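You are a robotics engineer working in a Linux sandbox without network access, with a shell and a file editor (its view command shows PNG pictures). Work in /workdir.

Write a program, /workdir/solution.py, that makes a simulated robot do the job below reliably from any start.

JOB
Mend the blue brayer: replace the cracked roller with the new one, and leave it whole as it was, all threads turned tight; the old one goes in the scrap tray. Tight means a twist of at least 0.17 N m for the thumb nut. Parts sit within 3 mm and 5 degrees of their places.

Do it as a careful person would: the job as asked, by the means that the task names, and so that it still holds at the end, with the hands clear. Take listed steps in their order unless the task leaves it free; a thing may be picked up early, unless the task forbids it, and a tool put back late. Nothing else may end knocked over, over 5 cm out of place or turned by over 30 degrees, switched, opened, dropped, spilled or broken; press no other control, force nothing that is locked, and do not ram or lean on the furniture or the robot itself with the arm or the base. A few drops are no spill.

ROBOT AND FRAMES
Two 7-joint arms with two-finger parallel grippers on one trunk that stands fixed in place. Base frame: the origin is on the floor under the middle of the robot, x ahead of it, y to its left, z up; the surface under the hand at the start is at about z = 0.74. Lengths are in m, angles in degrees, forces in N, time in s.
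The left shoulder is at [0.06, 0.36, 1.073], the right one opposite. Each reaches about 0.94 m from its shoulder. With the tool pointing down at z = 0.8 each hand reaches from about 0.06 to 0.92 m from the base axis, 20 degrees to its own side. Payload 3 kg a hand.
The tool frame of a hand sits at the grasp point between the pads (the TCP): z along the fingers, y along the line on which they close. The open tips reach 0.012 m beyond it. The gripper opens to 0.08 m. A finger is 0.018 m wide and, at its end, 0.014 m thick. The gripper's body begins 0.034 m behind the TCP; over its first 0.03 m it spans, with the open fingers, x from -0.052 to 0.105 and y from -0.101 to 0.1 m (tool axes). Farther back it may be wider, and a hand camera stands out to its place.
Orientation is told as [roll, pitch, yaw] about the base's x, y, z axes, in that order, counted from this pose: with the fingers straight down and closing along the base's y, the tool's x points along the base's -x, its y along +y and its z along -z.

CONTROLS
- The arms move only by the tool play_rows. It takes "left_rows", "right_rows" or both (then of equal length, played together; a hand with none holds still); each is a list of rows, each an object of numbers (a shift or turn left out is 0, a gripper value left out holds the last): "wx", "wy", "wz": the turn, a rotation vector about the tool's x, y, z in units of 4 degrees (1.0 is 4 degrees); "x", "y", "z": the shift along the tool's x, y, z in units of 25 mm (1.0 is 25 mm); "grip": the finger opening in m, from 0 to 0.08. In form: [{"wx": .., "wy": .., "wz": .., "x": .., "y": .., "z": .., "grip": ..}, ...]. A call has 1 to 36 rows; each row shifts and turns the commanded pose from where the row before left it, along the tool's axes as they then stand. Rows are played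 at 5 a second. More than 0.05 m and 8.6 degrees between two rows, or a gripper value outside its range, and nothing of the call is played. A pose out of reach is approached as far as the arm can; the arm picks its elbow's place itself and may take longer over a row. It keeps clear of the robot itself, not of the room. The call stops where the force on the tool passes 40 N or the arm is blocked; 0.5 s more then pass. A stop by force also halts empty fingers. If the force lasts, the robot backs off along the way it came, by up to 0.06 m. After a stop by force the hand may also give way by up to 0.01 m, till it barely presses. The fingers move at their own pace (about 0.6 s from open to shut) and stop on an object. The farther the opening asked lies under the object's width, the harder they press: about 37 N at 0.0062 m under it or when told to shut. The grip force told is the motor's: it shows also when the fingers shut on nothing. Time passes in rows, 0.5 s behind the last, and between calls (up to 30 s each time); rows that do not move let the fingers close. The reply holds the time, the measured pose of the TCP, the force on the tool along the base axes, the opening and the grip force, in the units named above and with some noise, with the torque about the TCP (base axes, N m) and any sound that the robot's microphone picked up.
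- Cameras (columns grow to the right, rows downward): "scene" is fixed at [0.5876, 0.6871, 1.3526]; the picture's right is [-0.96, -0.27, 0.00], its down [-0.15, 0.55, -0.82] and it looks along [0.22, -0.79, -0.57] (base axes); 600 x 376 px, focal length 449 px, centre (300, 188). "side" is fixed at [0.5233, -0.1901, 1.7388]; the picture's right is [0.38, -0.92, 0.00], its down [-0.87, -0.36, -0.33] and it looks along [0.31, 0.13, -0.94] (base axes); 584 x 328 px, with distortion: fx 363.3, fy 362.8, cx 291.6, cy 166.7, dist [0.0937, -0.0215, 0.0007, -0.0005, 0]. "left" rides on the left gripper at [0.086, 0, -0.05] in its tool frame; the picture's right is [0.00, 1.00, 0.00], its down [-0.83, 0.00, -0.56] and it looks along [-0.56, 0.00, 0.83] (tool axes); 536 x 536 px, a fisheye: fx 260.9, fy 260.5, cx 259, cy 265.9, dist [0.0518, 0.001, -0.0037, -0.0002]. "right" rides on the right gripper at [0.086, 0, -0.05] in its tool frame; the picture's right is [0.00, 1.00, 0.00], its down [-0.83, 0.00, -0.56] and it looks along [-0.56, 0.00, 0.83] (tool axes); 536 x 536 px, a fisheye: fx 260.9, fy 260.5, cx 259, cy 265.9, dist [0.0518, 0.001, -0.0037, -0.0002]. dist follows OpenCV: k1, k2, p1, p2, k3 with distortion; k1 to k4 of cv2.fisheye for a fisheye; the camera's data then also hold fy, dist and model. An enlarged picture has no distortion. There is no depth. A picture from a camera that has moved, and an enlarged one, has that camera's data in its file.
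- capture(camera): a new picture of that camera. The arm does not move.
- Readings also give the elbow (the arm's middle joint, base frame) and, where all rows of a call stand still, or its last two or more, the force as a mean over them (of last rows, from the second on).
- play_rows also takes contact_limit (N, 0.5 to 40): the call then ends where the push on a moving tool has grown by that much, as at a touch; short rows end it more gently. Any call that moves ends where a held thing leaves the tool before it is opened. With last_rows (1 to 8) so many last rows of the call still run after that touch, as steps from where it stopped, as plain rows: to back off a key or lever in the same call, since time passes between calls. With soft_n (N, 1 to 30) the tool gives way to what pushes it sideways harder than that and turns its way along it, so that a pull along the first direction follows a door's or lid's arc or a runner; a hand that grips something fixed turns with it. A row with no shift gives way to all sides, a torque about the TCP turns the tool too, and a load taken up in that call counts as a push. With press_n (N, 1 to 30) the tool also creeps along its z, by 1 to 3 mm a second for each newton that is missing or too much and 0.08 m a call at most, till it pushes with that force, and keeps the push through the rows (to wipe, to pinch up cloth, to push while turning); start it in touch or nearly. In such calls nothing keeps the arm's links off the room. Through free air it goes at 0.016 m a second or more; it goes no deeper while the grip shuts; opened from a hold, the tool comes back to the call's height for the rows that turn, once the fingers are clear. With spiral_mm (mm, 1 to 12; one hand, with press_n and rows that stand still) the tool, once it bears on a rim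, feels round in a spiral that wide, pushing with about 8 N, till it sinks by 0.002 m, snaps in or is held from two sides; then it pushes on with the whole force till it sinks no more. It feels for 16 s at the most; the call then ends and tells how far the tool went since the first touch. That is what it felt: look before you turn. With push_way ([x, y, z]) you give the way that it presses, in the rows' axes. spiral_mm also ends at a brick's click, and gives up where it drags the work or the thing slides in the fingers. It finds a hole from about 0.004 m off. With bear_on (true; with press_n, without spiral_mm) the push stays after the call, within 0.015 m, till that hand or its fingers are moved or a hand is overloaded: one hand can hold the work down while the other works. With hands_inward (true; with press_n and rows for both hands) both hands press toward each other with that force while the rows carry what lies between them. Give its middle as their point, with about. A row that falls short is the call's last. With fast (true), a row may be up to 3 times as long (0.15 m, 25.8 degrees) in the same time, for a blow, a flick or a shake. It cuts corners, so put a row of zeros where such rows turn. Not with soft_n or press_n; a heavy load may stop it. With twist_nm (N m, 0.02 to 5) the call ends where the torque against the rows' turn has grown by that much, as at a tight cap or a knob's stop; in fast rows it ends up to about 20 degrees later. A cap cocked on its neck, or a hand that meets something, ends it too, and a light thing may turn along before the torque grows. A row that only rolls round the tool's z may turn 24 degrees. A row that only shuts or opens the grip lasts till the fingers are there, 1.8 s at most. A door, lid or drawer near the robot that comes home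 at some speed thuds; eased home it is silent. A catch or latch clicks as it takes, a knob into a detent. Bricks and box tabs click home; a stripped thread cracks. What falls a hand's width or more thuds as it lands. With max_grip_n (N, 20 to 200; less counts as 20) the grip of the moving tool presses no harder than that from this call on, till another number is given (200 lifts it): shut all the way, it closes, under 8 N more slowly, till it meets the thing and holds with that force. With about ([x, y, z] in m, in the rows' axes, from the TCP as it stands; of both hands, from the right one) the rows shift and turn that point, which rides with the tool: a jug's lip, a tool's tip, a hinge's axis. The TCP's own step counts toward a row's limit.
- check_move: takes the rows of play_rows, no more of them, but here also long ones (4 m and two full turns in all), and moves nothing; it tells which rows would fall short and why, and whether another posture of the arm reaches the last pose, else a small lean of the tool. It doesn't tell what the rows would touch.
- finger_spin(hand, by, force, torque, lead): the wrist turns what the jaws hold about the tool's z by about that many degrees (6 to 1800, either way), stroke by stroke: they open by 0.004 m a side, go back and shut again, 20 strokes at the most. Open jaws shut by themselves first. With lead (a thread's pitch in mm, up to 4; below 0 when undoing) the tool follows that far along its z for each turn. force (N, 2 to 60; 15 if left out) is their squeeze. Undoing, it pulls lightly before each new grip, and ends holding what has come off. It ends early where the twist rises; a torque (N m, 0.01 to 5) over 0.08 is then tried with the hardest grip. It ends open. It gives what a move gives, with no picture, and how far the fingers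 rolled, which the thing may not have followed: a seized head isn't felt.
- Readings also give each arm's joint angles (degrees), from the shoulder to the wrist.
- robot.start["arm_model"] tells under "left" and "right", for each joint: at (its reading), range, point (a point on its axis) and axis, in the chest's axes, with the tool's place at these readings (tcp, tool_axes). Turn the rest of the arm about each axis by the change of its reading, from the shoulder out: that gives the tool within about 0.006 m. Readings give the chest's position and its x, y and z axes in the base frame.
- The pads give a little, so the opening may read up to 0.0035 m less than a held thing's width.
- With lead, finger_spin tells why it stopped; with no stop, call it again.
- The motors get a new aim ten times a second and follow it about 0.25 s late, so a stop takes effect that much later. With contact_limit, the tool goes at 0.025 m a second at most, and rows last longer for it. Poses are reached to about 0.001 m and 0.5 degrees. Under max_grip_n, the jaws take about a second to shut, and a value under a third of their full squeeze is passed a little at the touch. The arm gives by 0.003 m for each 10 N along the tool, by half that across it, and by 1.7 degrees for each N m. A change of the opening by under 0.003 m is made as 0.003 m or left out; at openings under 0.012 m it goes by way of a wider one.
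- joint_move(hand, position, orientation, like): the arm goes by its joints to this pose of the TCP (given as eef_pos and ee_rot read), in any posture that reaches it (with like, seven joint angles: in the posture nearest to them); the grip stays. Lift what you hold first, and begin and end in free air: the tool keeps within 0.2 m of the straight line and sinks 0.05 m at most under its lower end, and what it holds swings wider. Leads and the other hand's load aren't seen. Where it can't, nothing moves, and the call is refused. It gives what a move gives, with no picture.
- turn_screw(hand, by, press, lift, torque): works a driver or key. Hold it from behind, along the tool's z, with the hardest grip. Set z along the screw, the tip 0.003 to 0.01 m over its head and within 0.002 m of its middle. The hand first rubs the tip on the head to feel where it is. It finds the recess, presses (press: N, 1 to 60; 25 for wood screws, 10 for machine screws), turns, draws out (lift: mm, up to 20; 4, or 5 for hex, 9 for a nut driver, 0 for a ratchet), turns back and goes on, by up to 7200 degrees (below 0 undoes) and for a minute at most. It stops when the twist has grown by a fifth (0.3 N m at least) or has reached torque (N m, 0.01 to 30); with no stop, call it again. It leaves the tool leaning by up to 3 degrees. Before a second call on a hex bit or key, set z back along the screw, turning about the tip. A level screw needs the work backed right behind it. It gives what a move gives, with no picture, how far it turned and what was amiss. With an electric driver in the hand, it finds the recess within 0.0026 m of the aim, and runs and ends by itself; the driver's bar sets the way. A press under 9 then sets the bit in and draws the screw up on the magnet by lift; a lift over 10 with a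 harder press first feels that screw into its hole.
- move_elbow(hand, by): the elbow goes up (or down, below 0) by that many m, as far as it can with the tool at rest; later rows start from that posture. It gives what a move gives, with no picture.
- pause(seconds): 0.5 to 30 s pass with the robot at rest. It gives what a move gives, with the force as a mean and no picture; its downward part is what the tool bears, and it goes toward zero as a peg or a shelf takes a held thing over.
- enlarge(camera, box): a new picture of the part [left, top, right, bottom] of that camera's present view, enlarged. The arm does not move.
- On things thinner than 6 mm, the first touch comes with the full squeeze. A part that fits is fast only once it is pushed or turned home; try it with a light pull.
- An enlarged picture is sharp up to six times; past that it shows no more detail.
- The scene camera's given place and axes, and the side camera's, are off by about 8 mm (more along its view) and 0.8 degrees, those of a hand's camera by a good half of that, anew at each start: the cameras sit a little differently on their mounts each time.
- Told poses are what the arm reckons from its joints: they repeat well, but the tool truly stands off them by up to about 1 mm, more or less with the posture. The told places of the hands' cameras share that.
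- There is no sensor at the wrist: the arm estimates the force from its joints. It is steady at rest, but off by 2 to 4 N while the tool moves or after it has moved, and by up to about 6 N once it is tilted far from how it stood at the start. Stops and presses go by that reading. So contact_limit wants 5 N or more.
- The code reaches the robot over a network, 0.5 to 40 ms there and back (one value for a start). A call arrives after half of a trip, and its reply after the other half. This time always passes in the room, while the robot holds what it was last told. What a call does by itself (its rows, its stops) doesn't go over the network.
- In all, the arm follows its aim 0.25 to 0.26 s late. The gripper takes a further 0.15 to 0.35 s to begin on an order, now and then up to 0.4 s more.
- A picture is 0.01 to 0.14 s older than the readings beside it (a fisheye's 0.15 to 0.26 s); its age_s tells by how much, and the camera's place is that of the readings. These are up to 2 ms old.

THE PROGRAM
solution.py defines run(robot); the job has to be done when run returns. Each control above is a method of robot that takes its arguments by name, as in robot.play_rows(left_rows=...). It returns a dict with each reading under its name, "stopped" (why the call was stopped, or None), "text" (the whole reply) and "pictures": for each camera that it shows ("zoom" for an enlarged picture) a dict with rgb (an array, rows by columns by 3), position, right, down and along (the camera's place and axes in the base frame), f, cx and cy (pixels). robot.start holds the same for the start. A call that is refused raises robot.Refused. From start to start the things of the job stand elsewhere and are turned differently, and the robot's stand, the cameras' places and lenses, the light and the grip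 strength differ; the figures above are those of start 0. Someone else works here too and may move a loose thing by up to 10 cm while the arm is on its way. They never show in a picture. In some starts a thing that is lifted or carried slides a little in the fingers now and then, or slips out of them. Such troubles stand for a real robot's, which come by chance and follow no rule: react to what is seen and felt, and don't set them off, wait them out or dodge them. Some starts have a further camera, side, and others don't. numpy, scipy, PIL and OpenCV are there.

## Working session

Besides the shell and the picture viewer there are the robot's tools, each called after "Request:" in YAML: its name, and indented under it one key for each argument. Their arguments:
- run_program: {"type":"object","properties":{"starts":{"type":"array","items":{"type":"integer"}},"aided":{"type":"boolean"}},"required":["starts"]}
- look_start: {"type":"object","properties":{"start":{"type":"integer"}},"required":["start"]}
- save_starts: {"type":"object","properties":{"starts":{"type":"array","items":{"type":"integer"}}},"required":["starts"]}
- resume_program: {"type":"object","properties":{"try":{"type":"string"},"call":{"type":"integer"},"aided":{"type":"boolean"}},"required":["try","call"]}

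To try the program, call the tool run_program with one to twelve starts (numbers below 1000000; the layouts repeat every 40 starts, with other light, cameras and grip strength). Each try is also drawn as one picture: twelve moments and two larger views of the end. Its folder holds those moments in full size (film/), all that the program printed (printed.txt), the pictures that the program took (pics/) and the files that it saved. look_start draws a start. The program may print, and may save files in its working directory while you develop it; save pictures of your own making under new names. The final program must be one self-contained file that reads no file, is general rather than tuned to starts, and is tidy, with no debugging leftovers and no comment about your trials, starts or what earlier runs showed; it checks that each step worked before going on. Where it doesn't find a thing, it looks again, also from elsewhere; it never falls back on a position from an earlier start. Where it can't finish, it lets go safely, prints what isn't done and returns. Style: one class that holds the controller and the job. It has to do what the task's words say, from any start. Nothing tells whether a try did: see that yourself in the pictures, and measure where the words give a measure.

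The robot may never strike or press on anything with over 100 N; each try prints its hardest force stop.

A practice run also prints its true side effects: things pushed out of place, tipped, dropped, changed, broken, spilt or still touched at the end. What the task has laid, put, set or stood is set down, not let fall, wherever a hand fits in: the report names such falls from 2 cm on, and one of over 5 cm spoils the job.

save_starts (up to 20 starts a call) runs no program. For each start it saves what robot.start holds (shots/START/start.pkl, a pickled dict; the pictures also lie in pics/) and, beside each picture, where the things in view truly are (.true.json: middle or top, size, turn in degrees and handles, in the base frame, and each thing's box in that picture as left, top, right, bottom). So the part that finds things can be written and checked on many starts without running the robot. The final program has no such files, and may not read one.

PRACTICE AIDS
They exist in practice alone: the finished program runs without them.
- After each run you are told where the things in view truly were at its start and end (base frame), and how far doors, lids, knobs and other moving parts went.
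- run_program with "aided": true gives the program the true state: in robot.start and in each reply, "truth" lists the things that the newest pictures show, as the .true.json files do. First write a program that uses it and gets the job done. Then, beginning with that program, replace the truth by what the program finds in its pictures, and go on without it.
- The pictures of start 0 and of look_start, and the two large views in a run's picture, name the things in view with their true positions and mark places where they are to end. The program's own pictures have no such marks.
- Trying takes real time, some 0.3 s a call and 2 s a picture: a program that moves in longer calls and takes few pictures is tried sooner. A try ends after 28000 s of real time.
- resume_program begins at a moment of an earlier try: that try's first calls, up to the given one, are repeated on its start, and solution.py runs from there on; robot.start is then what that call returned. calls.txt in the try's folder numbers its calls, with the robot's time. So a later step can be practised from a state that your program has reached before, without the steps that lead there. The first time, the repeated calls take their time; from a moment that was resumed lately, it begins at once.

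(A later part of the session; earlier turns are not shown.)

View /workdir/runs/026_start46/film.png

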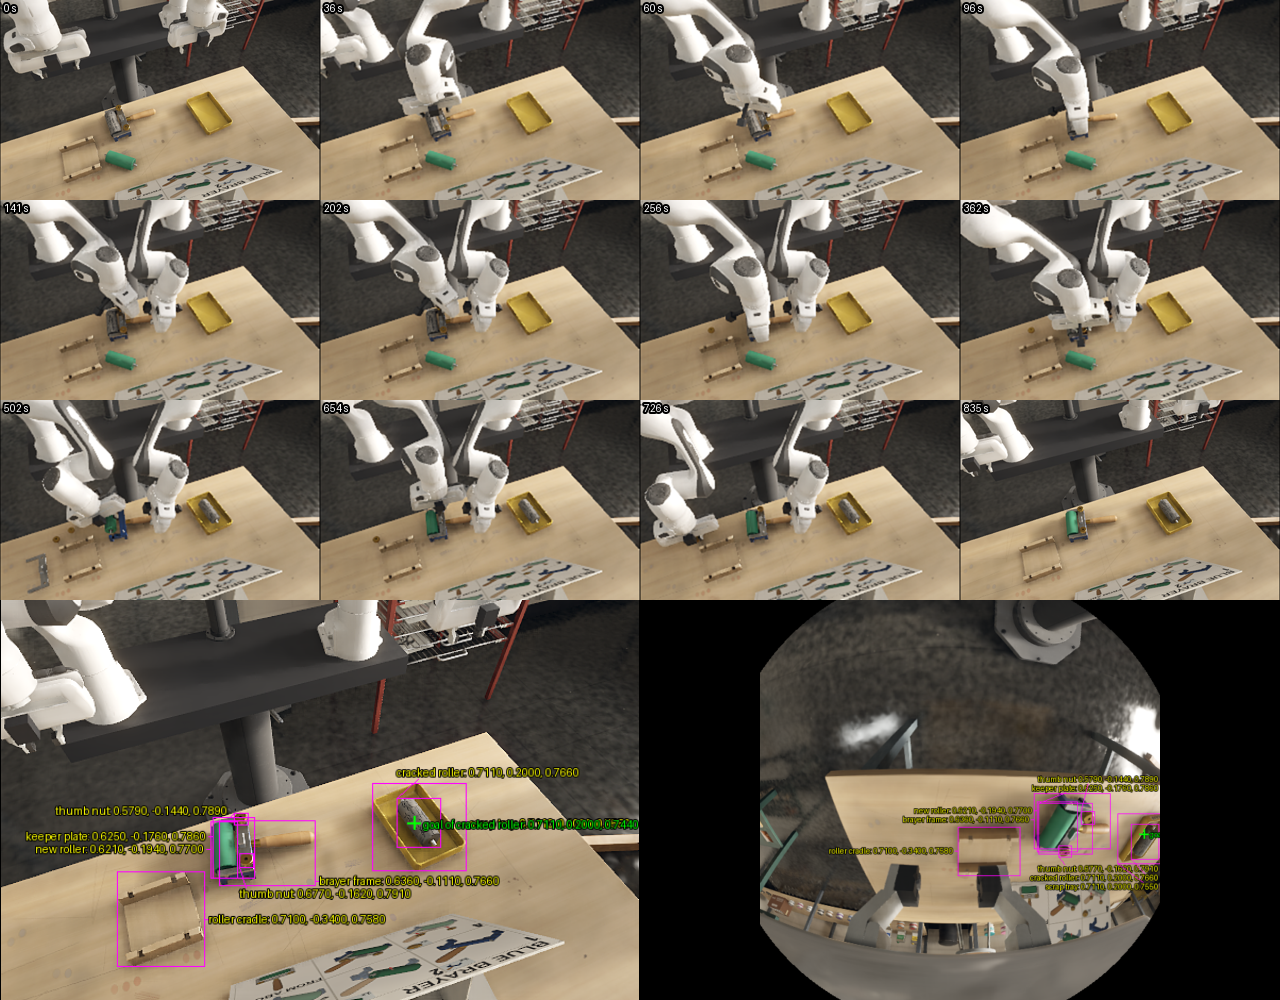

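```bash
cd /workdir; ls; ls src runs; wc -l src/*.py; cat src/mk.sh
```

```text
devlib.py
exp1.py
exp10.py
exp11.py
exp12.py
exp13.py
exp2.py
exp3.py
exp4.py
exp5.py
exp6.py
exp7.py
exp8.py
exp9.py
gview.py
mont.py
pics
runs
shots
solution.py
src
start0
tools_list.py
view
runs:
003_start0
004_start6
005_start6
006_start6
007_start6
008_start6
009_start6
010_start0
011_start6
012_start6
013_start6
014_start6
015_start6
016_start6
017_start6
018_start6
019_start6
020_start6
021_start6
022_start6
023_start40
023_start43
023_start47
023_start48
023_start53
023_start56
023_start60
023_start73
023_start74
023_start77
023_start78
023_start79
024_start101
024_start80
024_start86
024_start88
024_start92
024_start98
025_start100
025_start111
025_start113
025_start114
025_start117
025_start118
025_start119
025_start83
025_start87
025_start89
025_start93
025_start96
026_start117
026_start120
026_start46
026_start59

src:
allmock.sh
build.py
corr6.npy
data.py
dbg.py
debug.py
dims.json
dims2.json
find.py
fit.py
geo.py
layouts.pkl
m.txt
m0.txt
m1.txt
main.py
mk.sh
mock.py
old
parts.py
plan.py
t1.py
t10.py
t11.py
t12.py
t13.py
t14.py
t15.py
t16.py
t17.py
t18.py
t2.py
t3.py
t4.py
t5.py
t6.py
t7.py
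t8.py
t9.py
vw.py
x17.py
x18.py
x19.py
x20.py
x21.py
x22.py
x23.py
xctl.py
     7 src/build.py
    33 src/data.py
    31 src/dbg.py
    88 src/debug.py
    68 src/find.py
   141 src/fit.py
   227 src/geo.py
   744 src/main.py
    89 src/mock.py
   116 src/parts.py
    93 src/plan.py
    17 src/t1.py
    27 src/t10.py
    17 src/t11.py
    24 src/t12.py
    23 src/t13.py
    16 src/t14.py
     8 src/t15.py
    15 src/t16.py
     8 src/t17.py
    14 src/t18.py
    58 src/t2.py
    25 src/t3.py
    15 src/t4.py
     8 src/t5.py
    22 src/t6.py
    19 src/t7.py
    12 src/t8.py
    29 src/t9.py
    16 src/vw.py
    62 src/x17.py
    25 src/x18.py
    45 src/x19.py
    21 src/x20.py
    14 src/x21.py
    24 src/x22.py
    14 src/x23.py
    66 src/xctl.py
  2281 total
#!/bin/bash
# mk.sh [UPTO] [state.pkl]  -> debug build ; mk.sh final -> final build
cd /workdir/src
if [ "$1" = final ]; then python3 build.py geo.py fit.py find.py parts.py plan.py main.py; exit; fi
python3 build.py geo.py fit.py find.py parts.py plan.py main.py debug.py
echo "UPTO=${1:-None}" >> ../solution.py
if [ -n "$2" ]; then echo "RESUME='$(base64 -w0 $2)'" >> ../solution.py; python3 -c "
import pickle;print('resume at call',pickle.load(open('$2','rb'))[1]['n'])"; fi
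python3 -c "import sys;sys.path.insert(0,'/workdir');import solution"
```

```bash
cd /workdir/src; cat main.py
```

```text
from find import *
from parts import *
from plan import *


class Mender:
    """Drives both arms through the job and keeps track of where everything is."""

    def __init__(self, robot):
        self.robot, self.readings = robot, dict(robot.start)
        self.lens, self.eye = {}, {}
        self.correction = {hand: np.eye(4) for hand in SIDE}        # how each hand's camera truly sits on its mount
        self.table = {"front": 0.45, "right": -0.6}
        self.board, self.tray, self.cradle = fixtures()
        self.brayer, self.keeper = brayer(), keeper()
        self.old, self.new = roller("cracked roller", 0.2), roller("new roller", 0.55)
        self.nuts = [nut("near thumb nut", -0.05, 5), nut("far thumb nut", 0.05, 55)]
        self.parts = [self.old, self.new, self.keeper, *self.nuts]
        self.things = [self.board, self.tray, self.brayer, *self.parts, self.cradle]
        for part in (self.old, self.keeper, *self.nuts):
            self.mount(part, True)
        self.load = self.carrier = self.grasp = None                # what is carried, by which hand, its place in it
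        self.steadied = False                                       # the left hand holds the brayer's handle
        self.home = self.bench = None                               # where the brayer was found, where it is mended

    # ------------------------------------------------------------ readings and motion

    def call(self, control, **arguments):
        reply = getattr(self.robot, control)(**arguments)
        self.readings.update(reply)
        if self.load:
            self.load.place = self.tool(self.carrier) @ self.grasp
        return reply

    def tool(self, hand):
        turned = Rotation.from_euler("xyz", self.readings[hand + "_ee_rot"], degrees=True)
        return pose(self.readings[hand + "_eef_pos"], turned.as_matrix() @ DOWN)

    def gap(self, hand):
        return self.readings[hand + "_finger_gap"]

    def play(self, hand, rows, **options):
        """Plays the rows and tells why they were stopped, if they were. A steadying hand gets rows that stand still."""
        for first in range(0, len(rows), 36):
            some = rows[first:first + 36]
            still = {"left_rows": [{}] * len(some)} if self.steadied else {}
            stopped = self.call("play_rows", **{**still, hand + "_rows": some}, **options)["stopped"]
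            if stopped:
                return stopped
        return None

    def glide(self, hand, goals, step, **options):
        """Goes in straight lines through the goals."""
        path = [self.tool(hand)]
        for goal in goals:
            path += line(hand, path[-1], goal, step)
        return self.play(hand, [row(a, b) for a, b in zip(path, path[1:])], **options)

    def steer(self, hand, goal):
        """Makes a short move as exactly as the arm can."""
        for _ in range(3):
            shift, angle = apart(self.tool(hand), goal)
            if (shift < 0.0004 and angle < 0.3) or self.glide(hand, [goal], 0.008):
                break

    def ease(self, hand, goal):
        """Goes slowly to the goal or till something bears; tells how far short it ended."""
        for _ in range(2):
            stopped = self.glide(hand, [goal], 0.004, contact_limit=9)
            short = apart(self.tool(hand), goal)[0]
            if not stopped or short < 0.0025 or self.slipped():
                break
        return short

    def set_jaws(self, hand, opening):
        if abs(self.gap(hand) - opening) > 0.0025:
            self.play(hand, [{"grip": opening}])

    def route(self, hand, goal):
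        """Tool poses that lead to the goal, no higher than is needed to clear what lies on the way."""
        others = self.obstacles(self.load) + hand_bodies(self.tool(OTHER[hand]), self.gap(OTHER[hand]))
        margin = 0.006 if self.load else 0.012
        path = [self.tool(hand)] + line(hand, self.tool(hand), goal, 0.02 if self.load else 0.04)
        levels = []
        for tool in path:
            for lift in np.arange(0, 0.25, 0.005):
                bodies = hand_bodies(raised(tool, lift), self.gap(hand))
                if self.load:
                    bodies.append((self.load.bulk, raised(tool, lift) @ self.grasp))
                if lowest(bodies) > margin and least_gap(bodies, others) > margin:
                    break
            else:
                raise RuntimeError(f"the {hand} hand finds no free way")
            levels.append(tool[2, 3] + lift)
        path = [raised(tool, level - tool[2, 3]) for tool, level in zip(path, maximum_filter1d(levels, 3))]
        return [path[0], *path, path[-1], goal]

    def travel(self, hand, goal):
        """Moves one hand through free air, the other being out of the way. False if its load slips out."""
        other = OTHER[hand]
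        if not self.steadied and goal is not REST[hand] and apart(self.tool(other), REST[other])[0] > 0.03:
            self.travel(other, REST[other])
        for _ in range(3):
            if apart(self.tool(hand), goal)[0] < 0.004 and apart(self.tool(hand), goal)[1] < 2:
                return True
            stopped = self.glide(hand, self.route(hand, goal), 0.025 if self.load else 0.048)
            if self.slipped():
                return False
            if stopped:
                self.glide(hand, [raised(self.tool(hand), 0.02)], 0.01)
        if apart(self.tool(hand), goal)[0] > 0.004:
            raise RuntimeError(f"the {hand} hand is held up on its way")
        return True

    def slipped(self):
        return bool(self.load) and self.gap(self.carrier) < self.load.width - 0.005

    def free_hands(self):
        return ["right"] if self.steadied else ["right", "left"]

    # ------------------------------------------------------------ seeing

    def as_view(self, hand, picture):
        camera = pose(picture["position"], np.c_[picture["right"], picture["down"], picture["along"]])
        fingers = [(HAND_SOLIDS + jaws(round(1000 * self.gap(h))).solids, self.tool(h)) for h in SIDE]
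        return SimpleNamespace(lens=picture, rgb=picture["rgb"], image=edge_image(picture["rgb"]),
                               camera=camera @ self.correction[hand], fingers=fingers, screens=fingers)

    def capture(self, hand):
        self.call("pause", seconds=0.5)
        view = self.as_view(hand, self.call("capture", camera=hand)["pictures"][hand])
        self.lens[hand] = view.lens
        self.eye[hand] = inverse(self.tool(hand)) @ view.camera
        return view

    def look(self, hand, points):
        """Enlarged pictures of these points: several, where they spread too wide for one."""
        self.call("pause", seconds=0.5)
        size = self.lens[hand]["rgb"].shape[0] - 1
        pixels = project(self.lens[hand], carry(inverse(self.tool(hand) @ self.eye[hand]), points))
        groups, views = [np.clip(pixels, 0, size)], []
        while groups:
            group = groups.pop()
            middle, spread = (group.min(0) + group.max(0)) / 2, np.ptp(group, axis=0)
            if spread.max() > 240:
                beyond = group[:, spread.argmax()] > middle[spread.argmax()]
                groups += [group[beyond], group[~beyond]]
                continue
            half = max(spread.max() / 2 + 25, 50)
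            middle = np.clip(middle, half, size - half)
            corners = [int(v) for v in (*(middle - half), *(middle + half))]
            views.append(self.as_view(hand, self.call("enlarge", camera=hand, box=corners)["pictures"]["zoom"]))
        return views

    def screen(self, views, item):
        """Notes in the views what may hide the item."""
        for view in views:
            view.screens = view.fingers + [(body.solids, at) for body, at in self.obstacles(item)]

    def match(self, views, item, slack, pivot=None):
        """Corrects the item's place from the views; tells whether they show it."""
        self.screen(views, item)
        place, share = fit(views, item.part, item.place, slack, pivot)
        if share < 0.62:
            place, share = max((place, share), fit(views, item.part, item.place, 2.5 * np.array(slack), pivot),
                               key=lambda result: result[1])
        if share > 0.45:
            item.place = place
        return share > 0.45

    def observe(self, hand, item):
        return self.match(self.look(hand, carry(item.place, item.part.points)), item, item.slack)

    def spot(self, hand, view, plan, item):
        """Searches one picture for the item, and confirms the find in enlarged ones."""
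        self.screen([view], item)
        clear = minimum_filter(in_picture(view, GROUND.reshape(-1, 3)).reshape(plan.seen.shape), 3)
        where = maximum_filter(clear, 15) & (GROUND[..., 0] > self.table["front"]) & (GROUND[..., 0] < 1.08)
        where &= (GROUND[..., 1] > self.table["right"] - 0.1) & (GROUND[..., 1] < 0.55)
        step = math.degrees(0.0055 / item.part.bounds.half.max())
        yaws = np.arange(-50, 50, step) if item is self.board else np.arange(0, item.period, step)
        finds = [(score, *fit([view], item.part, place, 1.5 * np.array(item.slack)))
                 for score, place in search(plan, clear, item, where, yaws) if score > (0.9 if len(item.patches) else 0.2)]
        for _, item.place, share in sorted(finds, key=lambda find: -find[0] - 2 * find[2])[:3]:
            if share > 0.5 if item is self.board else self.observe(hand, item):
                return True
        item.place = None
        return False

    def measure_table(self, plan):
        """Finds the table's near edge and its right one, or how far the picture shows that it goes."""
        top = minimum_filter(plan.seen & (plan.light > -0.55), 3)
        ahead = np.abs(GROUND[0, :, 1] - plan.camera[1, 3]) < 0.15
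        self.table["front"] = np.median(GROUND[top[:, ahead].argmax(0), 0, 0])
        beside = np.abs(GROUND[:, 0, 0] - self.table["front"] - 0.15) < 0.1
        self.table["right"] = np.median(GROUND[0, top[beside].argmax(1), 1])

    def survey(self, items, hands=None, lookouts=LOOKOUTS):
        """Looks for the items from one lookout after another till all are found."""
        for item in items:
            item.place = None
        for index in range(len(lookouts["right"])):
            for hand in hands or self.free_hands():
                missing = [item for item in items if item.place is None]
                lookout = lookouts[hand][index]
                if missing and self.hand_room(hand, lookout, 0.08) > 0.03:
                    self.travel(hand, lookout)
                    view = self.capture(hand)
                    plan = plan_view(view)
                    if lookout is LOOKOUTS["right"][0]:
                        self.measure_table(plan)
                    for item in missing:
                        self.spot(hand, view, plan, item)

    def find(self, item, hands=None):
        self.survey([item], hands)
        if item.place is None:
            raise RuntimeError(f"the {item.name} is nowhere to be seen")

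    def confirm(self, hand, item):
        """Looks whether the item is where it should be; if not, it is found anew."""
        if self.observe(hand, item):
            return True
        self.find(item)
        return False

    def calibrate(self, hand):
        """Finds how the hand's camera sits on its mount, by looking at the brayer from three sides."""
        item, sides = self.brayer, []
        item.place = flat(*item.place[:2, 3], yaw_of(item.place))
        for turned in (-80, 0, 80):
            above = carry(item.place, (0, -0.02, 0.11))
            for back in np.arange(0, 0.4, 0.01):
                tool = upright(above + back * (SHOULDER[hand] - above), middle_yaw(hand, above) + turned)
                if reaches(hand, tool) and self.hand_room(hand, tool, self.gap(hand)) > 0.02:
                    self.travel(hand, tool)
                    if hand not in self.lens:
                        self.capture(hand)
                    sides.append(self.look(hand, carry(item.place, item.part.points)))
                    self.screen(sides[-1], item)
                    break
        for slack in ((7, 7, 5, 1, 1, 3), (2, 2, 2, 0.7, 0.7, 1)):
            seen = [(views, *fit(views, item.part, item.place, slack)) for views in sides]
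            seen = [(views, place) for views, place, share in seen if share > 0.45]
            if len(seen) < 2:
                return False
            place, correction = agree(seen, item.part, item.place, self.correction[hand])
            for view in (view for views in sides for view in views):
                view.camera = view.camera @ correction
            item.place, self.correction[hand] = place, self.correction[hand] @ correction
            self.eye[hand] = self.eye[hand] @ correction
        return len(seen) == len(sides)

    def calibrate_surely(self, hand):
        for _ in range(3):
            if self.calibrate(hand):
                return
            self.find(self.brayer)
        raise RuntimeError(f"the {hand} camera does not show the brayer clearly")

    # ------------------------------------------------------------ planning

    def mount(self, part, mounted):
        """Counts a part as one with the brayer, or as a thing of its own."""
        part.mounted = mounted
        part.place = None if mounted else self.brayer.place @ part.seat
        solids = FRAME + [solid for p in self.parts if p.mounted for solid in shifted(p.part.solids, p.seat)]
        self.brayer.part, self.brayer.bulk = shape(solids), shape(solids + HANDLE, pitch=0.006)
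        self.brayer.grips = WHOLE_GRIPS if all(p.mounted for p in self.nuts) else OPENED_GRIPS

    def obstacles(self, *ignored):
        return [(item.bulk, item.place) for item in self.things
                if item.place is not None and all(item is not other for other in ignored)]

    def hand_room(self, hand, tool, opening, *ignored):
        """The room that a hand has in this pose. The other hand counts where it will stay."""
        other = hand_bodies(self.tool("left"), self.gap("left")) if self.steadied else []
        bodies = hand_bodies(tool, opening)
        return least_gap(bodies, self.obstacles(*ignored) + other) if lowest(bodies) > 0.002 else 0

    def table_room(self, item, place):
        """How far the item would lie from the table's edges."""
        return (carry(place, item.bulk.points)[:, :2] - (self.table["front"], self.table["right"])).min()

    def ways(self, item, place, among=None, skews=(0,)):
        """The hands and grips that suit the item at this place (None: in its seat), each with its best tool pose.

        among narrows the choice to the hands and grips of other ways, whose costs then add. The cheapest comes first.
        With skews the jaws may come at the item askew by so many degrees; they turn it as they shut.
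        """
        among = plain_ways(self.free_hands(), item.grips) if among is None else among
        spins, ignored = item.spins, [item]
        if place is None:
< truncated lines 294-427 >
...w the load sits in the fingers. The pictures, which also show the further points, are given back."""
        hand, item = self.carrier, self.load
        views = self.look(hand, np.concatenate([carry(item.place, item.part.points), *more]))
        if self.match(views, item, (2, 1, 2, 1, 4, 1), self.tool(hand)):
            self.grasp = inverse(self.tool(hand)) @ item.place
        return views

    def retrieve(self):
        """Finds what has slipped out of the fingers."""
        hand, item = self.carrier, self.load
        self.back_out(hand, item.opening)
        self.find(item)
        return False

    def lay(self, place):
        """Sets the load down at this place and lets go. False if it does not end up there."""
        hand, item = self.carrier, self.load
        ways = self.ways(item, place, [Way(hand, inverse(self.grasp), 0)])
        if not ways:
            raise RuntimeError(f"the {hand} hand cannot set the {item.name} down")
        aim = ways[0].tool @ self.grasp
        if not self.travel(hand, raised(ways[0].tool, 0.012)):
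            return self.retrieve()
        self.regard_load()
        self.steer(hand, raised(aim, 0.01) @ inverse(self.grasp))
        self.ease(hand, raised(aim, -0.0015) @ inverse(self.grasp))
        self.back_out(hand, item.opening)
        item.place = place
        self.confirm(hand, item)
        return apart(item.place, place)[0] < 0.015

    def roll_clear(self, item):
        """Rolls a roller between the open fingertips away from what leaves no room to grip it."""
        cages = self.ways(item, item.place, plain_ways(self.free_hands(), CAGES)) if item.part is ROLLER else []
        for shift in (0.018, -0.018, 0.024, -0.024, 0.03, -0.03, 0.04, -0.04):
            place = item.place @ pose((0, shift, 0))
            if cages and least_gap([(item.bulk, raised(place, 0.004))], self.obstacles(item)) > 0.002 and self.ways(item, place):
                way = min(cages, key=lambda way: way.cost + 40 * way.grip[2, 3])
                tool = self.approach(way.hand, way.tool, way.opening, item)
                if tool is not None:
                    self.steer(way.hand, backed(tool, HOVER))
                    self.ease(way.hand, tool)
                    self.ease(way.hand, pose(item.place[:3, 1] * (shift + math.copysign(0.007, shift))) @ tool)
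                    self.back_out(way.hand, way.opening)
                    item.place = item.place @ pose((0, shift, 0))
                    self.confirm(way.hand, item)
                return
        raise RuntimeError(f"no hand can get at the {item.name}")

    def set_aside(self, item, ends):
        """Lays the item on a free spot from which one of the given ways can fetch it."""
        for _ in range(TRIES):
            if self.load:
                if self.lay(self.free_spot(item, [Way(self.carrier, inverse(self.grasp), 0)], ends).place):
                    return
                continue
            starts = self.ways(item, item.place) or self.ways(item, item.place, skews=item.skews)
            if not starts:
                self.roll_clear(item)
                continue
            spot = self.free_spot(item, starts[:6], ends[:6])
            if self.take(item, spot.way) and self.lay(spot.place):
                return
        raise RuntimeError(f"the {item.name} would not be set aside")

    def bring(self, item, goal):
        """Takes the item to the goal (None: its seat), by way of a free spot if no one grip suits both ends."""
        for _ in range(TRIES):
            if item.mounted and not self.steadied:
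                self.bench_brayer()
            ends = self.ways(item, goal)
            if not ends:
                raise RuntimeError(f"no hand can put the {item.name} where it belongs")
            starts = self.ways(item, item.place, ends)
            if not starts:
                self.set_aside(item, ends)
            elif self.take(item, starts[0]) and (self.insert() if goal is None else self.lay(goal)):
                return
        raise RuntimeError(f"the {item.name} would not go where it belongs")

    # ------------------------------------------------------------ work on the brayer

    def sight_seat(self, part, views):
        """Corrects the brayer's place from views of the part's seat."""
        return self.match(views, self.brayer, (1.5, 1.5, 0, 0, 0, 0.5), self.brayer.place @ part.seat)

    def seat_points(self, part):
        around = part.part.bounds.half + (0.012, 0.012, 0)
        return carry(self.brayer.place @ part.seat, part.part.bounds.mid + around * CORNERS)

    def insert(self):
        """Lowers the load into its seat: a roller into its slots, the keeper or a nut onto the studs."""
        part = self.load

        def over(height):
            return raised(self.seat_of(part), height) @ inverse(self.grasp)

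        def height():
            return part.place[2, 3] - self.seat_of(part)[2, 3]

        if not self.travel("right", over(part.hovers[0])):
            return self.retrieve()
        for attempt in range(4):
            for hover in part.hovers:
                self.steer("right", over(hover))
                if self.slipped():
                    return self.retrieve()
                self.sight_seat(part, self.regard_load(self.seat_points(part)))
                self.steer("right", over(hover))
            if part.part is not NUT:
                self.ease("right", over(-0.001))
            if part.part is not ROLLER and height() > part.sunk + 0.005 * (part.part is KEEPER):
                self.call("play_rows", right_rows=[{}] * 2, press_n=5, spiral_mm=3 + attempt / 2)
            if self.slipped():
                return self.retrieve()
            if height() < part.sunk:
                break
            self.glide("right", [raised(self.tool("right"), part.hovers[0] - height())], 0.006)
        else:
            raise RuntimeError(f"the {part.name} does not go into its seat")
        if part.part is NUT:
            return self.screw_down(part)
        self.back_out("right", part.opening)
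        self.mount(part, True)
        return self.seated("right", part) or self.find(part)

    def seated(self, hand, part):
        """Looks whether a mounted part sits as it should; if not, it counts as loose again."""
        views = self.look(hand, self.seat_points(part))
        self.sight_seat(part, views)
        self.mount(part, False)
        seat = part.place
        if self.match(views, part, (1, 1, 1.5, 1, 1, 1)) and apart(seat, part.place)[0] < 0.003 and apart(seat, part.place)[1] < 4:
            self.mount(part, True)
        return part.mounted

    def regrip(self, part, yaw):
        """Rows that open the right hand, centre it on a nut, roll it to this yaw in the brayer's axes and shut it."""
        tool, seat = self.tool("right"), self.brayer.place @ part.seat
        now = lean_and_yaw("right", tool)[1]
        centred = upright(raised(seat, NUT_LEVEL)[:3, 3], now)
        path = [tool] + line("right", tool, centred, 0.008)
        return [{"grip": 0.032}, *map(row, path, path[1:]), *rolls(yaw_of(seat) + yaw - now), {}, {"grip": 0}]

    def nut_rise(self, part):
        """How high a nut stands over its seat, as it looks from between the open fingers."""
        self.play("right", self.regrip(part, 90)[:-1])
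        views = self.look("right", self.seat_points(part))
        rise = part.place[2, 3] - self.seat_of(part)[2, 3]
        self.sight_seat(part, views)
        part.place = raised(self.seat_of(part), rise)
        if not self.match(views, part, (0.2, 0.2, 2, 0, 0, 0)):
            raise RuntimeError(f"the {part.name} is not on its stud")
        return part.place[2, 3] - self.seat_of(part)[2, 3]

    def unscrew(self, part):
        """Turns a nut off its stud and ends holding it."""
        on_nut = part.seat @ upright((0, 0, NUT_LEVEL), 90)
        for _ in range(TRIES):
            tool = self.approach("right", self.brayer.place @ on_nut, 0.032, self.brayer)
            if tool is not None:
                self.steer("right", backed(tool, HOVER))
                if self.ease("right", tool) < 0.003:
                    break
                self.back_out("right", 0.032)
        else:
            raise RuntimeError(f"the fingers do not get round the {part.name}")
        self.mount(part, False)
        part.tight_rise = self.nut_rise(part)
        for strokes in (3, STROKES_TO_FREE - 1, 4, 4, 4, 6):
            for _ in range(strokes):
                self.play("right", self.regrip(part, part.first_yaw) + rolls(STROKE))
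            if self.nut_rise(part) - part.tight_rise > FREE_RISE - 0.001 and self.lift_off(part):
                return
        raise RuntimeError(f"the {part.name} does not come off")

    def lift_off(self, part):
        """Lifts a nut a little, and looks whether the brayer stays behind."""
        self.play("right", [{"grip": 0}])
        down = self.tool("right")
        self.load, self.carrier = part, "right"
        self.grasp = inverse(down) @ raised(self.seat_of(part), FREE_RISE)
        if self.ease("right", raised(down, 0.008)) < 0.003 and not self.slipped():
            views = self.look("right", self.seat_points(part))
            self.screen(views, self.brayer)
            seat = self.brayer.place @ part.seat
            flat_share = fit(views, self.brayer.part, self.brayer.place, (1, 1, 0, 0, 0, 0.5), seat)[1]
            if flat_share > fit(views, self.brayer.part, raised(self.brayer.place, 0.007), (1, 1, 1, 1, 1, 0.5), seat)[1]:
                return True
        self.ease("right", down)
        self.load = None
        return False

    def turn_down(self, part, step, twist):
        """Makes up to six strokes; tells whether two in a row ended at this twist."""
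        resisted = 0
        for _ in range(6):
            self.play("right", self.regrip(part, part.first_yaw + STROKE) + [{"z": 0.028}] * (step > 10))
            resisted = resisted + 1 if self.play("right", rolls(-STROKE, step), twist_nm=twist) else 0
            if resisted == 2:
                return True
        return False

    def screw_down(self, part):
        """Turns a nut that sits on its stud's tip till it is tight."""
        ahead = yaw_of(self.brayer.place) + part.first_yaw - lean_and_yaw("right", self.tool("right"))[1]
        self.play("right", [{"z": 0.028}, *rolls(ahead, 16)])
        self.load = None
        rise, twist = self.nut_rise(part) - part.tight_rise, 0.25
        for _ in range(8):
            was_down = rise < 0.0008
            tight = self.turn_down(part, 24 if rise > 0.003 else 8, twist)
            rise = self.nut_rise(part) - part.tight_rise
            if tight and rise < 0.0015:
                self.back_out("right", 0.032)
                self.mount(part, True)
                return True
            if was_down:
                twist = 0.2
        raise RuntimeError(f"the {part.name} does not get tight")

    # ------------------------------------------------------------ the job

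    def look_round(self):
        self.survey([self.board], lookouts=OUTLOOKS)
        self.find(self.brayer)
        self.calibrate_surely("left")
        self.find(self.tray, ["left", "right"])
        self.calibrate_surely("right")
        self.brayer.slack = LYING
        self.travel("right", OUTLOOKS["right"][0])
        self.survey([self.board], lookouts=OUTLOOKS)
        self.survey([self.new, self.cradle])
        if self.new.place is None:
            self.find(self.new)

    def bench_brayer(self):
        """Brings the brayer and the new roller to where the work can be done."""
        for _ in range(TRIES):
            self.bench, ends = self.choose_bench(), seat_ways(self.new)
            if (least_gap([(self.new.bulk, self.new.place)], self.work_space(self.bench)) < 0.005
                    or self.new.place[1, 3] > self.bench[1, 3] - 0.03 or not self.ways(self.new, self.new.place, ends)):
                self.set_aside(self.new, ends)
            if self.bench is self.brayer.place:
                return
            ways = self.ways(self.brayer, self.brayer.place, self.ways(self.brayer, self.bench))
            if ways and self.take(self.brayer, ways[0]):
                self.home = self.home if self.home is not None else self.brayer.place
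                self.lay(self.bench)
        raise RuntimeError("the brayer cannot be placed for the work")

    def steady_brayer(self):
        for _ in range(TRIES):
            self.bench_brayer()
            tool = self.approach("left", self.bench @ HOLD, 0.05, self.brayer)
            if tool is not None and self.close_on("left", tool, 0.0273, 0.05):
                self.steadied = True
                return
        raise RuntimeError("the brayer cannot be held for the work")

    def release_brayer(self):
        self.travel("right", REST["right"])
        self.steadied = False
        self.back_out("left", 0.05)

    def open_brayer(self):
        self.steady_brayer()
        for part in self.nuts:
            self.unscrew(part)
            self.set_aside(part, seat_ways(part))
        self.set_aside(self.keeper, seat_ways(self.keeper))
        self.release_brayer()

    def scrap_old_roller(self):
        self.bring(self.old, self.scrap_place())

    def close_brayer(self):
        self.steady_brayer()
        for part in (self.new, self.keeper, *self.nuts):
            self.bring(part, None)
        self.release_brayer()

    def put_brayer_back(self):
        if self.home is not None:
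            self.bring(self.brayer, self.home)

    def withdraw(self):
        """Sets down whatever is held, lets go and takes both hands away."""
        if self.load:
            hand, item = self.carrier, self.load
            self.ease(hand, raised(self.tool(hand), -lowest([(item.bulk, item.place)])))
            self.back_out(hand, item.opening)
        if self.steadied:
            self.back_out("right", max(self.gap("right"), 0.032))
            self.release_brayer()
        for hand in SIDE:
            self.travel(hand, REST[hand])

    def run(self):
        steps = [(self.look_round, "find the things"), (self.open_brayer, "take the thumb nuts and the keeper plate off"),
                 (self.scrap_old_roller, "put the cracked roller in the scrap tray"),
                 (self.close_brayer, "fit the new roller, the keeper plate and the thumb nuts"),
                 (self.put_brayer_back, "put the brayer back")]
        try:
            while steps:
                steps[0][0]()
                steps.pop(0)
            print("The brayer is mended and the cracked roller lies in the scrap tray.")
        except (RuntimeError, self.robot.Refused) as trouble:
            print(f"Stopped: {trouble}. Not done: {'; '.join(name for _, name in steps)}.")
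        try:
            self.withdraw()
        except (RuntimeError, self.robot.Refused) as trouble:
            print(f"The hands are not fully withdrawn: {trouble}.")


def run(robot):
    Mender(robot).run()
```

```bash
cd /workdir/src; sed -n 286,432p main.py
```

```text
        """The hands and grips that suit the item at this place (None: in its seat), each with its best tool pose.

        among narrows the choice to the hands and grips of other ways, whose costs then add. The cheapest comes first.
        With skews the jaws may come at the item askew by so many degrees; they turn it as they shut.
        """
        among = plain_ways(self.free_hands(), item.grips) if among is None else among
        spins, ignored = item.spins, [item]
        if place is None:
            place, spins, ignored = self.seat_of(item), [np.eye(4)], [item, self.brayer]
            among = [way for way in among if any(way.grip is g for g in item.grips[:item.seat_grips])]
        found = []
        for way in among:
            point, choices = pose((way.grip[0, 3], 0, 0)), []
            for spin, skew in itertools.product(spins, skews):
                tool = place @ spin @ point @ turn("z", skew) @ inverse(point) @ way.grip
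                cost = way.cost + awkwardness(way.hand, tool) + abs(skew) / 100
                choices.append(way._replace(cost=cost, tool=tool, opening=item.opening + 0.0006 * abs(skew)))
            best = way._replace(cost=np.inf)
            for choice in sorted(choices, key=by_cost):
                stops = (choice.tool, backed(choice.tool, HOVER))
                if choice.cost < best.cost and all(reaches(way.hand, stop) for stop in stops):
                    room = min(gap_between(HAND, choice.tool, item.bulk, place),
                               *(self.hand_room(way.hand, stop, choice.opening, *ignored) for stop in stops))
                    if room > item.room:
                        best = min(best, choice._replace(cost=choice.cost + 60 * max(0.012 - room, 0)), key=by_cost)
            if best.cost < np.inf:
                found.append(best)
        return sorted(found, key=by_cost)

    def seat_of(self, part):
        return self.brayer.place @ part.seat @ part.seat_spin

    def scrap_place(self):
        return self.tray.place @ raised(self.old.rest, 0.004)

    def work_poses(self, bench):
        """The hands' poses, with their openings, that mending takes when the brayer stands at this place."""
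        poses = [("left", bench @ HOLD, 0.05)]
        poses += [("right", bench @ p.seat @ p.seat_spin @ p.grips[0], p.opening) for p in (self.old, self.keeper)]
        return poses + [("right", bench @ part.seat @ upright((0, 0, NUT_LEVEL), part.first_yaw + turned), 0.032)
                        for part in self.nuts for turned in (0, STROKE / 2, STROKE)]

    def work_space(self, bench):
        return [(self.brayer.bulk, bench)] + [body for _, tool, opening in self.work_poses(bench)
                                              for body in hand_bodies(tool, opening)]

    def good_bench(self, bench, *ignored, spare=0.0):
        """Whether both arms can do their work with the brayer at this place."""
        others = self.obstacles(self.brayer, *ignored) + [(self.old.bulk, self.scrap_place())]
        return (abs(yaw_of(bench)) < 36 and self.table_room(self.brayer, bench) > 0.008 + spare
                and all(reaches(hand, tool, 0.006 + spare) for hand, tool, _ in self.work_poses(bench))
                and least_gap(self.work_space(bench), others) > 0.004 + 1.5 * spare)

    def choose_bench(self):
        """The nearest good place for the brayer, if need be one that the new roller has to leave."""
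        here = self.brayer.place
        if self.good_bench(here, spare=0.002 if self.bench is None else 0):
            return here
        benches = [flat(x, y, yaw) for x in np.arange(self.table["front"] + 0.08, 0.8, 0.01)
                   for y in np.arange(-0.26, 0.16, 0.01) for yaw in range(-30, 31, 10)]
        benches.sort(key=lambda bench: math.dist(here[:2, 3], bench[:2, 3]) + abs(yaw_of(bench)) / 2000)
        starts = self.ways(self.brayer, here)
        for ignored, spare in (((), 0.006), ((self.new,), 0.006), ((self.new,), 0.002)):
            for bench in benches:
                if self.good_bench(bench, *ignored, spare=spare) and (ignored or self.ways(self.brayer, bench, starts)):
                    return bench
        raise RuntimeError("there is no room to mend the brayer")

    def free_spot(self, item, starts, ends):
        """A place on the table where one of the ways in starts can lay the item and one in ends can fetch it.

        It is near, roomy and easily reached; the way that lays the item is given with it.
        """
        here = (item.place if item.place is not None else self.seat_of(item))[:2, 3]
        shoulders = [SHOULDER[hand][:2] for hand in (starts[0].hand, ends[0].hand)]
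        busy = [] if item is self.old or item is self.brayer else self.work_space(self.bench)
        spots = [(0.3 * math.dist(here, (x, y)) + sum(2 * max(math.dist(s, (x, y)) - 0.7, 0) for s in shoulders), x, y)
                 for x in np.arange(self.table["front"] + 0.03, 0.9, 0.02)
                 for y in np.arange(self.table["right"] + 0.03, self.bench[1, 3] - 0.05 if busy else 0.25, 0.02)]
        others, options = self.obstacles(item), []
        for (cost, x, y), yaw in itertools.product(sorted(spots), range(0, min(item.period, 180), 30)):
            if options and (cost > min(options, key=by_cost).cost - 0.1 or len(options) > 30):
                break
            place = flat(x, y, yaw) @ item.rest
            body = [(item.bulk, place)]
            room = min(self.table_room(item, place) - 0.005, least_gap(body, others), least_gap(body, busy))
            laid = self.ways(item, place, starts) if room > 0.012 else []
            fetched = self.ways(item, place, ends) if laid else []
            if fetched:
                way = next(way for way in starts if way.hand == laid[0].hand and way.grip is laid[0].grip)
                options.append(SimpleNamespace(cost=cost + laid[0].cost + fetched[0].cost + 10 * (0.04 - room),
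                                               place=place, way=way))
        if not options:
            raise RuntimeError(f"there is no room to lay the {item.name} down")
        return min(options, key=by_cost)

    # ------------------------------------------------------------ handling

    def close_on(self, hand, tool, width, opening):
        """Goes in from the last look and grips; backs out again if what it meets is not what was seen."""
        self.steer(hand, backed(tool, HOVER))
        if self.ease(hand, tool) < 0.003:
            self.play(hand, [{"grip": 0}])
            if abs(self.gap(hand) - width) < 0.004:
                return True
        self.back_out(hand, opening)
        return False

    def back_out(self, hand, opening):
        self.load = None
        self.set_jaws(hand, opening)
        self.glide(hand, [backed(self.tool(hand), HOVER)], 0.012)

    def approach(self, hand, tool, opening, item):
        """Goes near a grip for a last look, and gives the corrected grip; None if that is to be planned again."""
        before = item.place
        self.set_jaws(hand, opening)
        self.travel(hand, backed(tool, HOVER))
        if not self.confirm(hand, item):
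            return None
        if self.cradle.place is not None and gap_between(item.bulk, item.place, CRADLE, self.cradle.place) < 0.02:
            self.observe(hand, self.cradle)
        shift, angle = apart(before, item.place)
        tool = item.place @ inverse(before) @ tool
        fits = reaches(hand, tool, -0.005) and self.hand_room(hand, tool, opening, item) > 0.001
        return tool if fits and shift < 0.012 and angle < 8 else None

    def take(self, item, way):
        """Grips the item. False if that is to be planned again."""
        tool = self.approach(way.hand, way.tool, way.opening, self.brayer if item.mounted else item)
        if tool is None:
            return False
        if not self.close_on(way.hand, tool, item.width, way.opening):
            item.room += 0.001
            return False
        if item.mounted:
            self.mount(item, False)
        self.load, self.carrier, self.grasp = item, way.hand, inverse(way.grip)
        return True

    def regard_load(self, *more):
        """Measures how the load sits in the fingers. The pictures, which also show the further points, are given back."""
        hand, item = self.carrier, self.load
        views = self.look(hand, np.concatenate([carry(item.place, item.part.points), *more]))
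        if self.match(views, item, (2, 1, 2, 1, 4, 1), self.tool(hand)):
            self.grasp = inverse(self.tool(hand)) @ item.place
        return views
```

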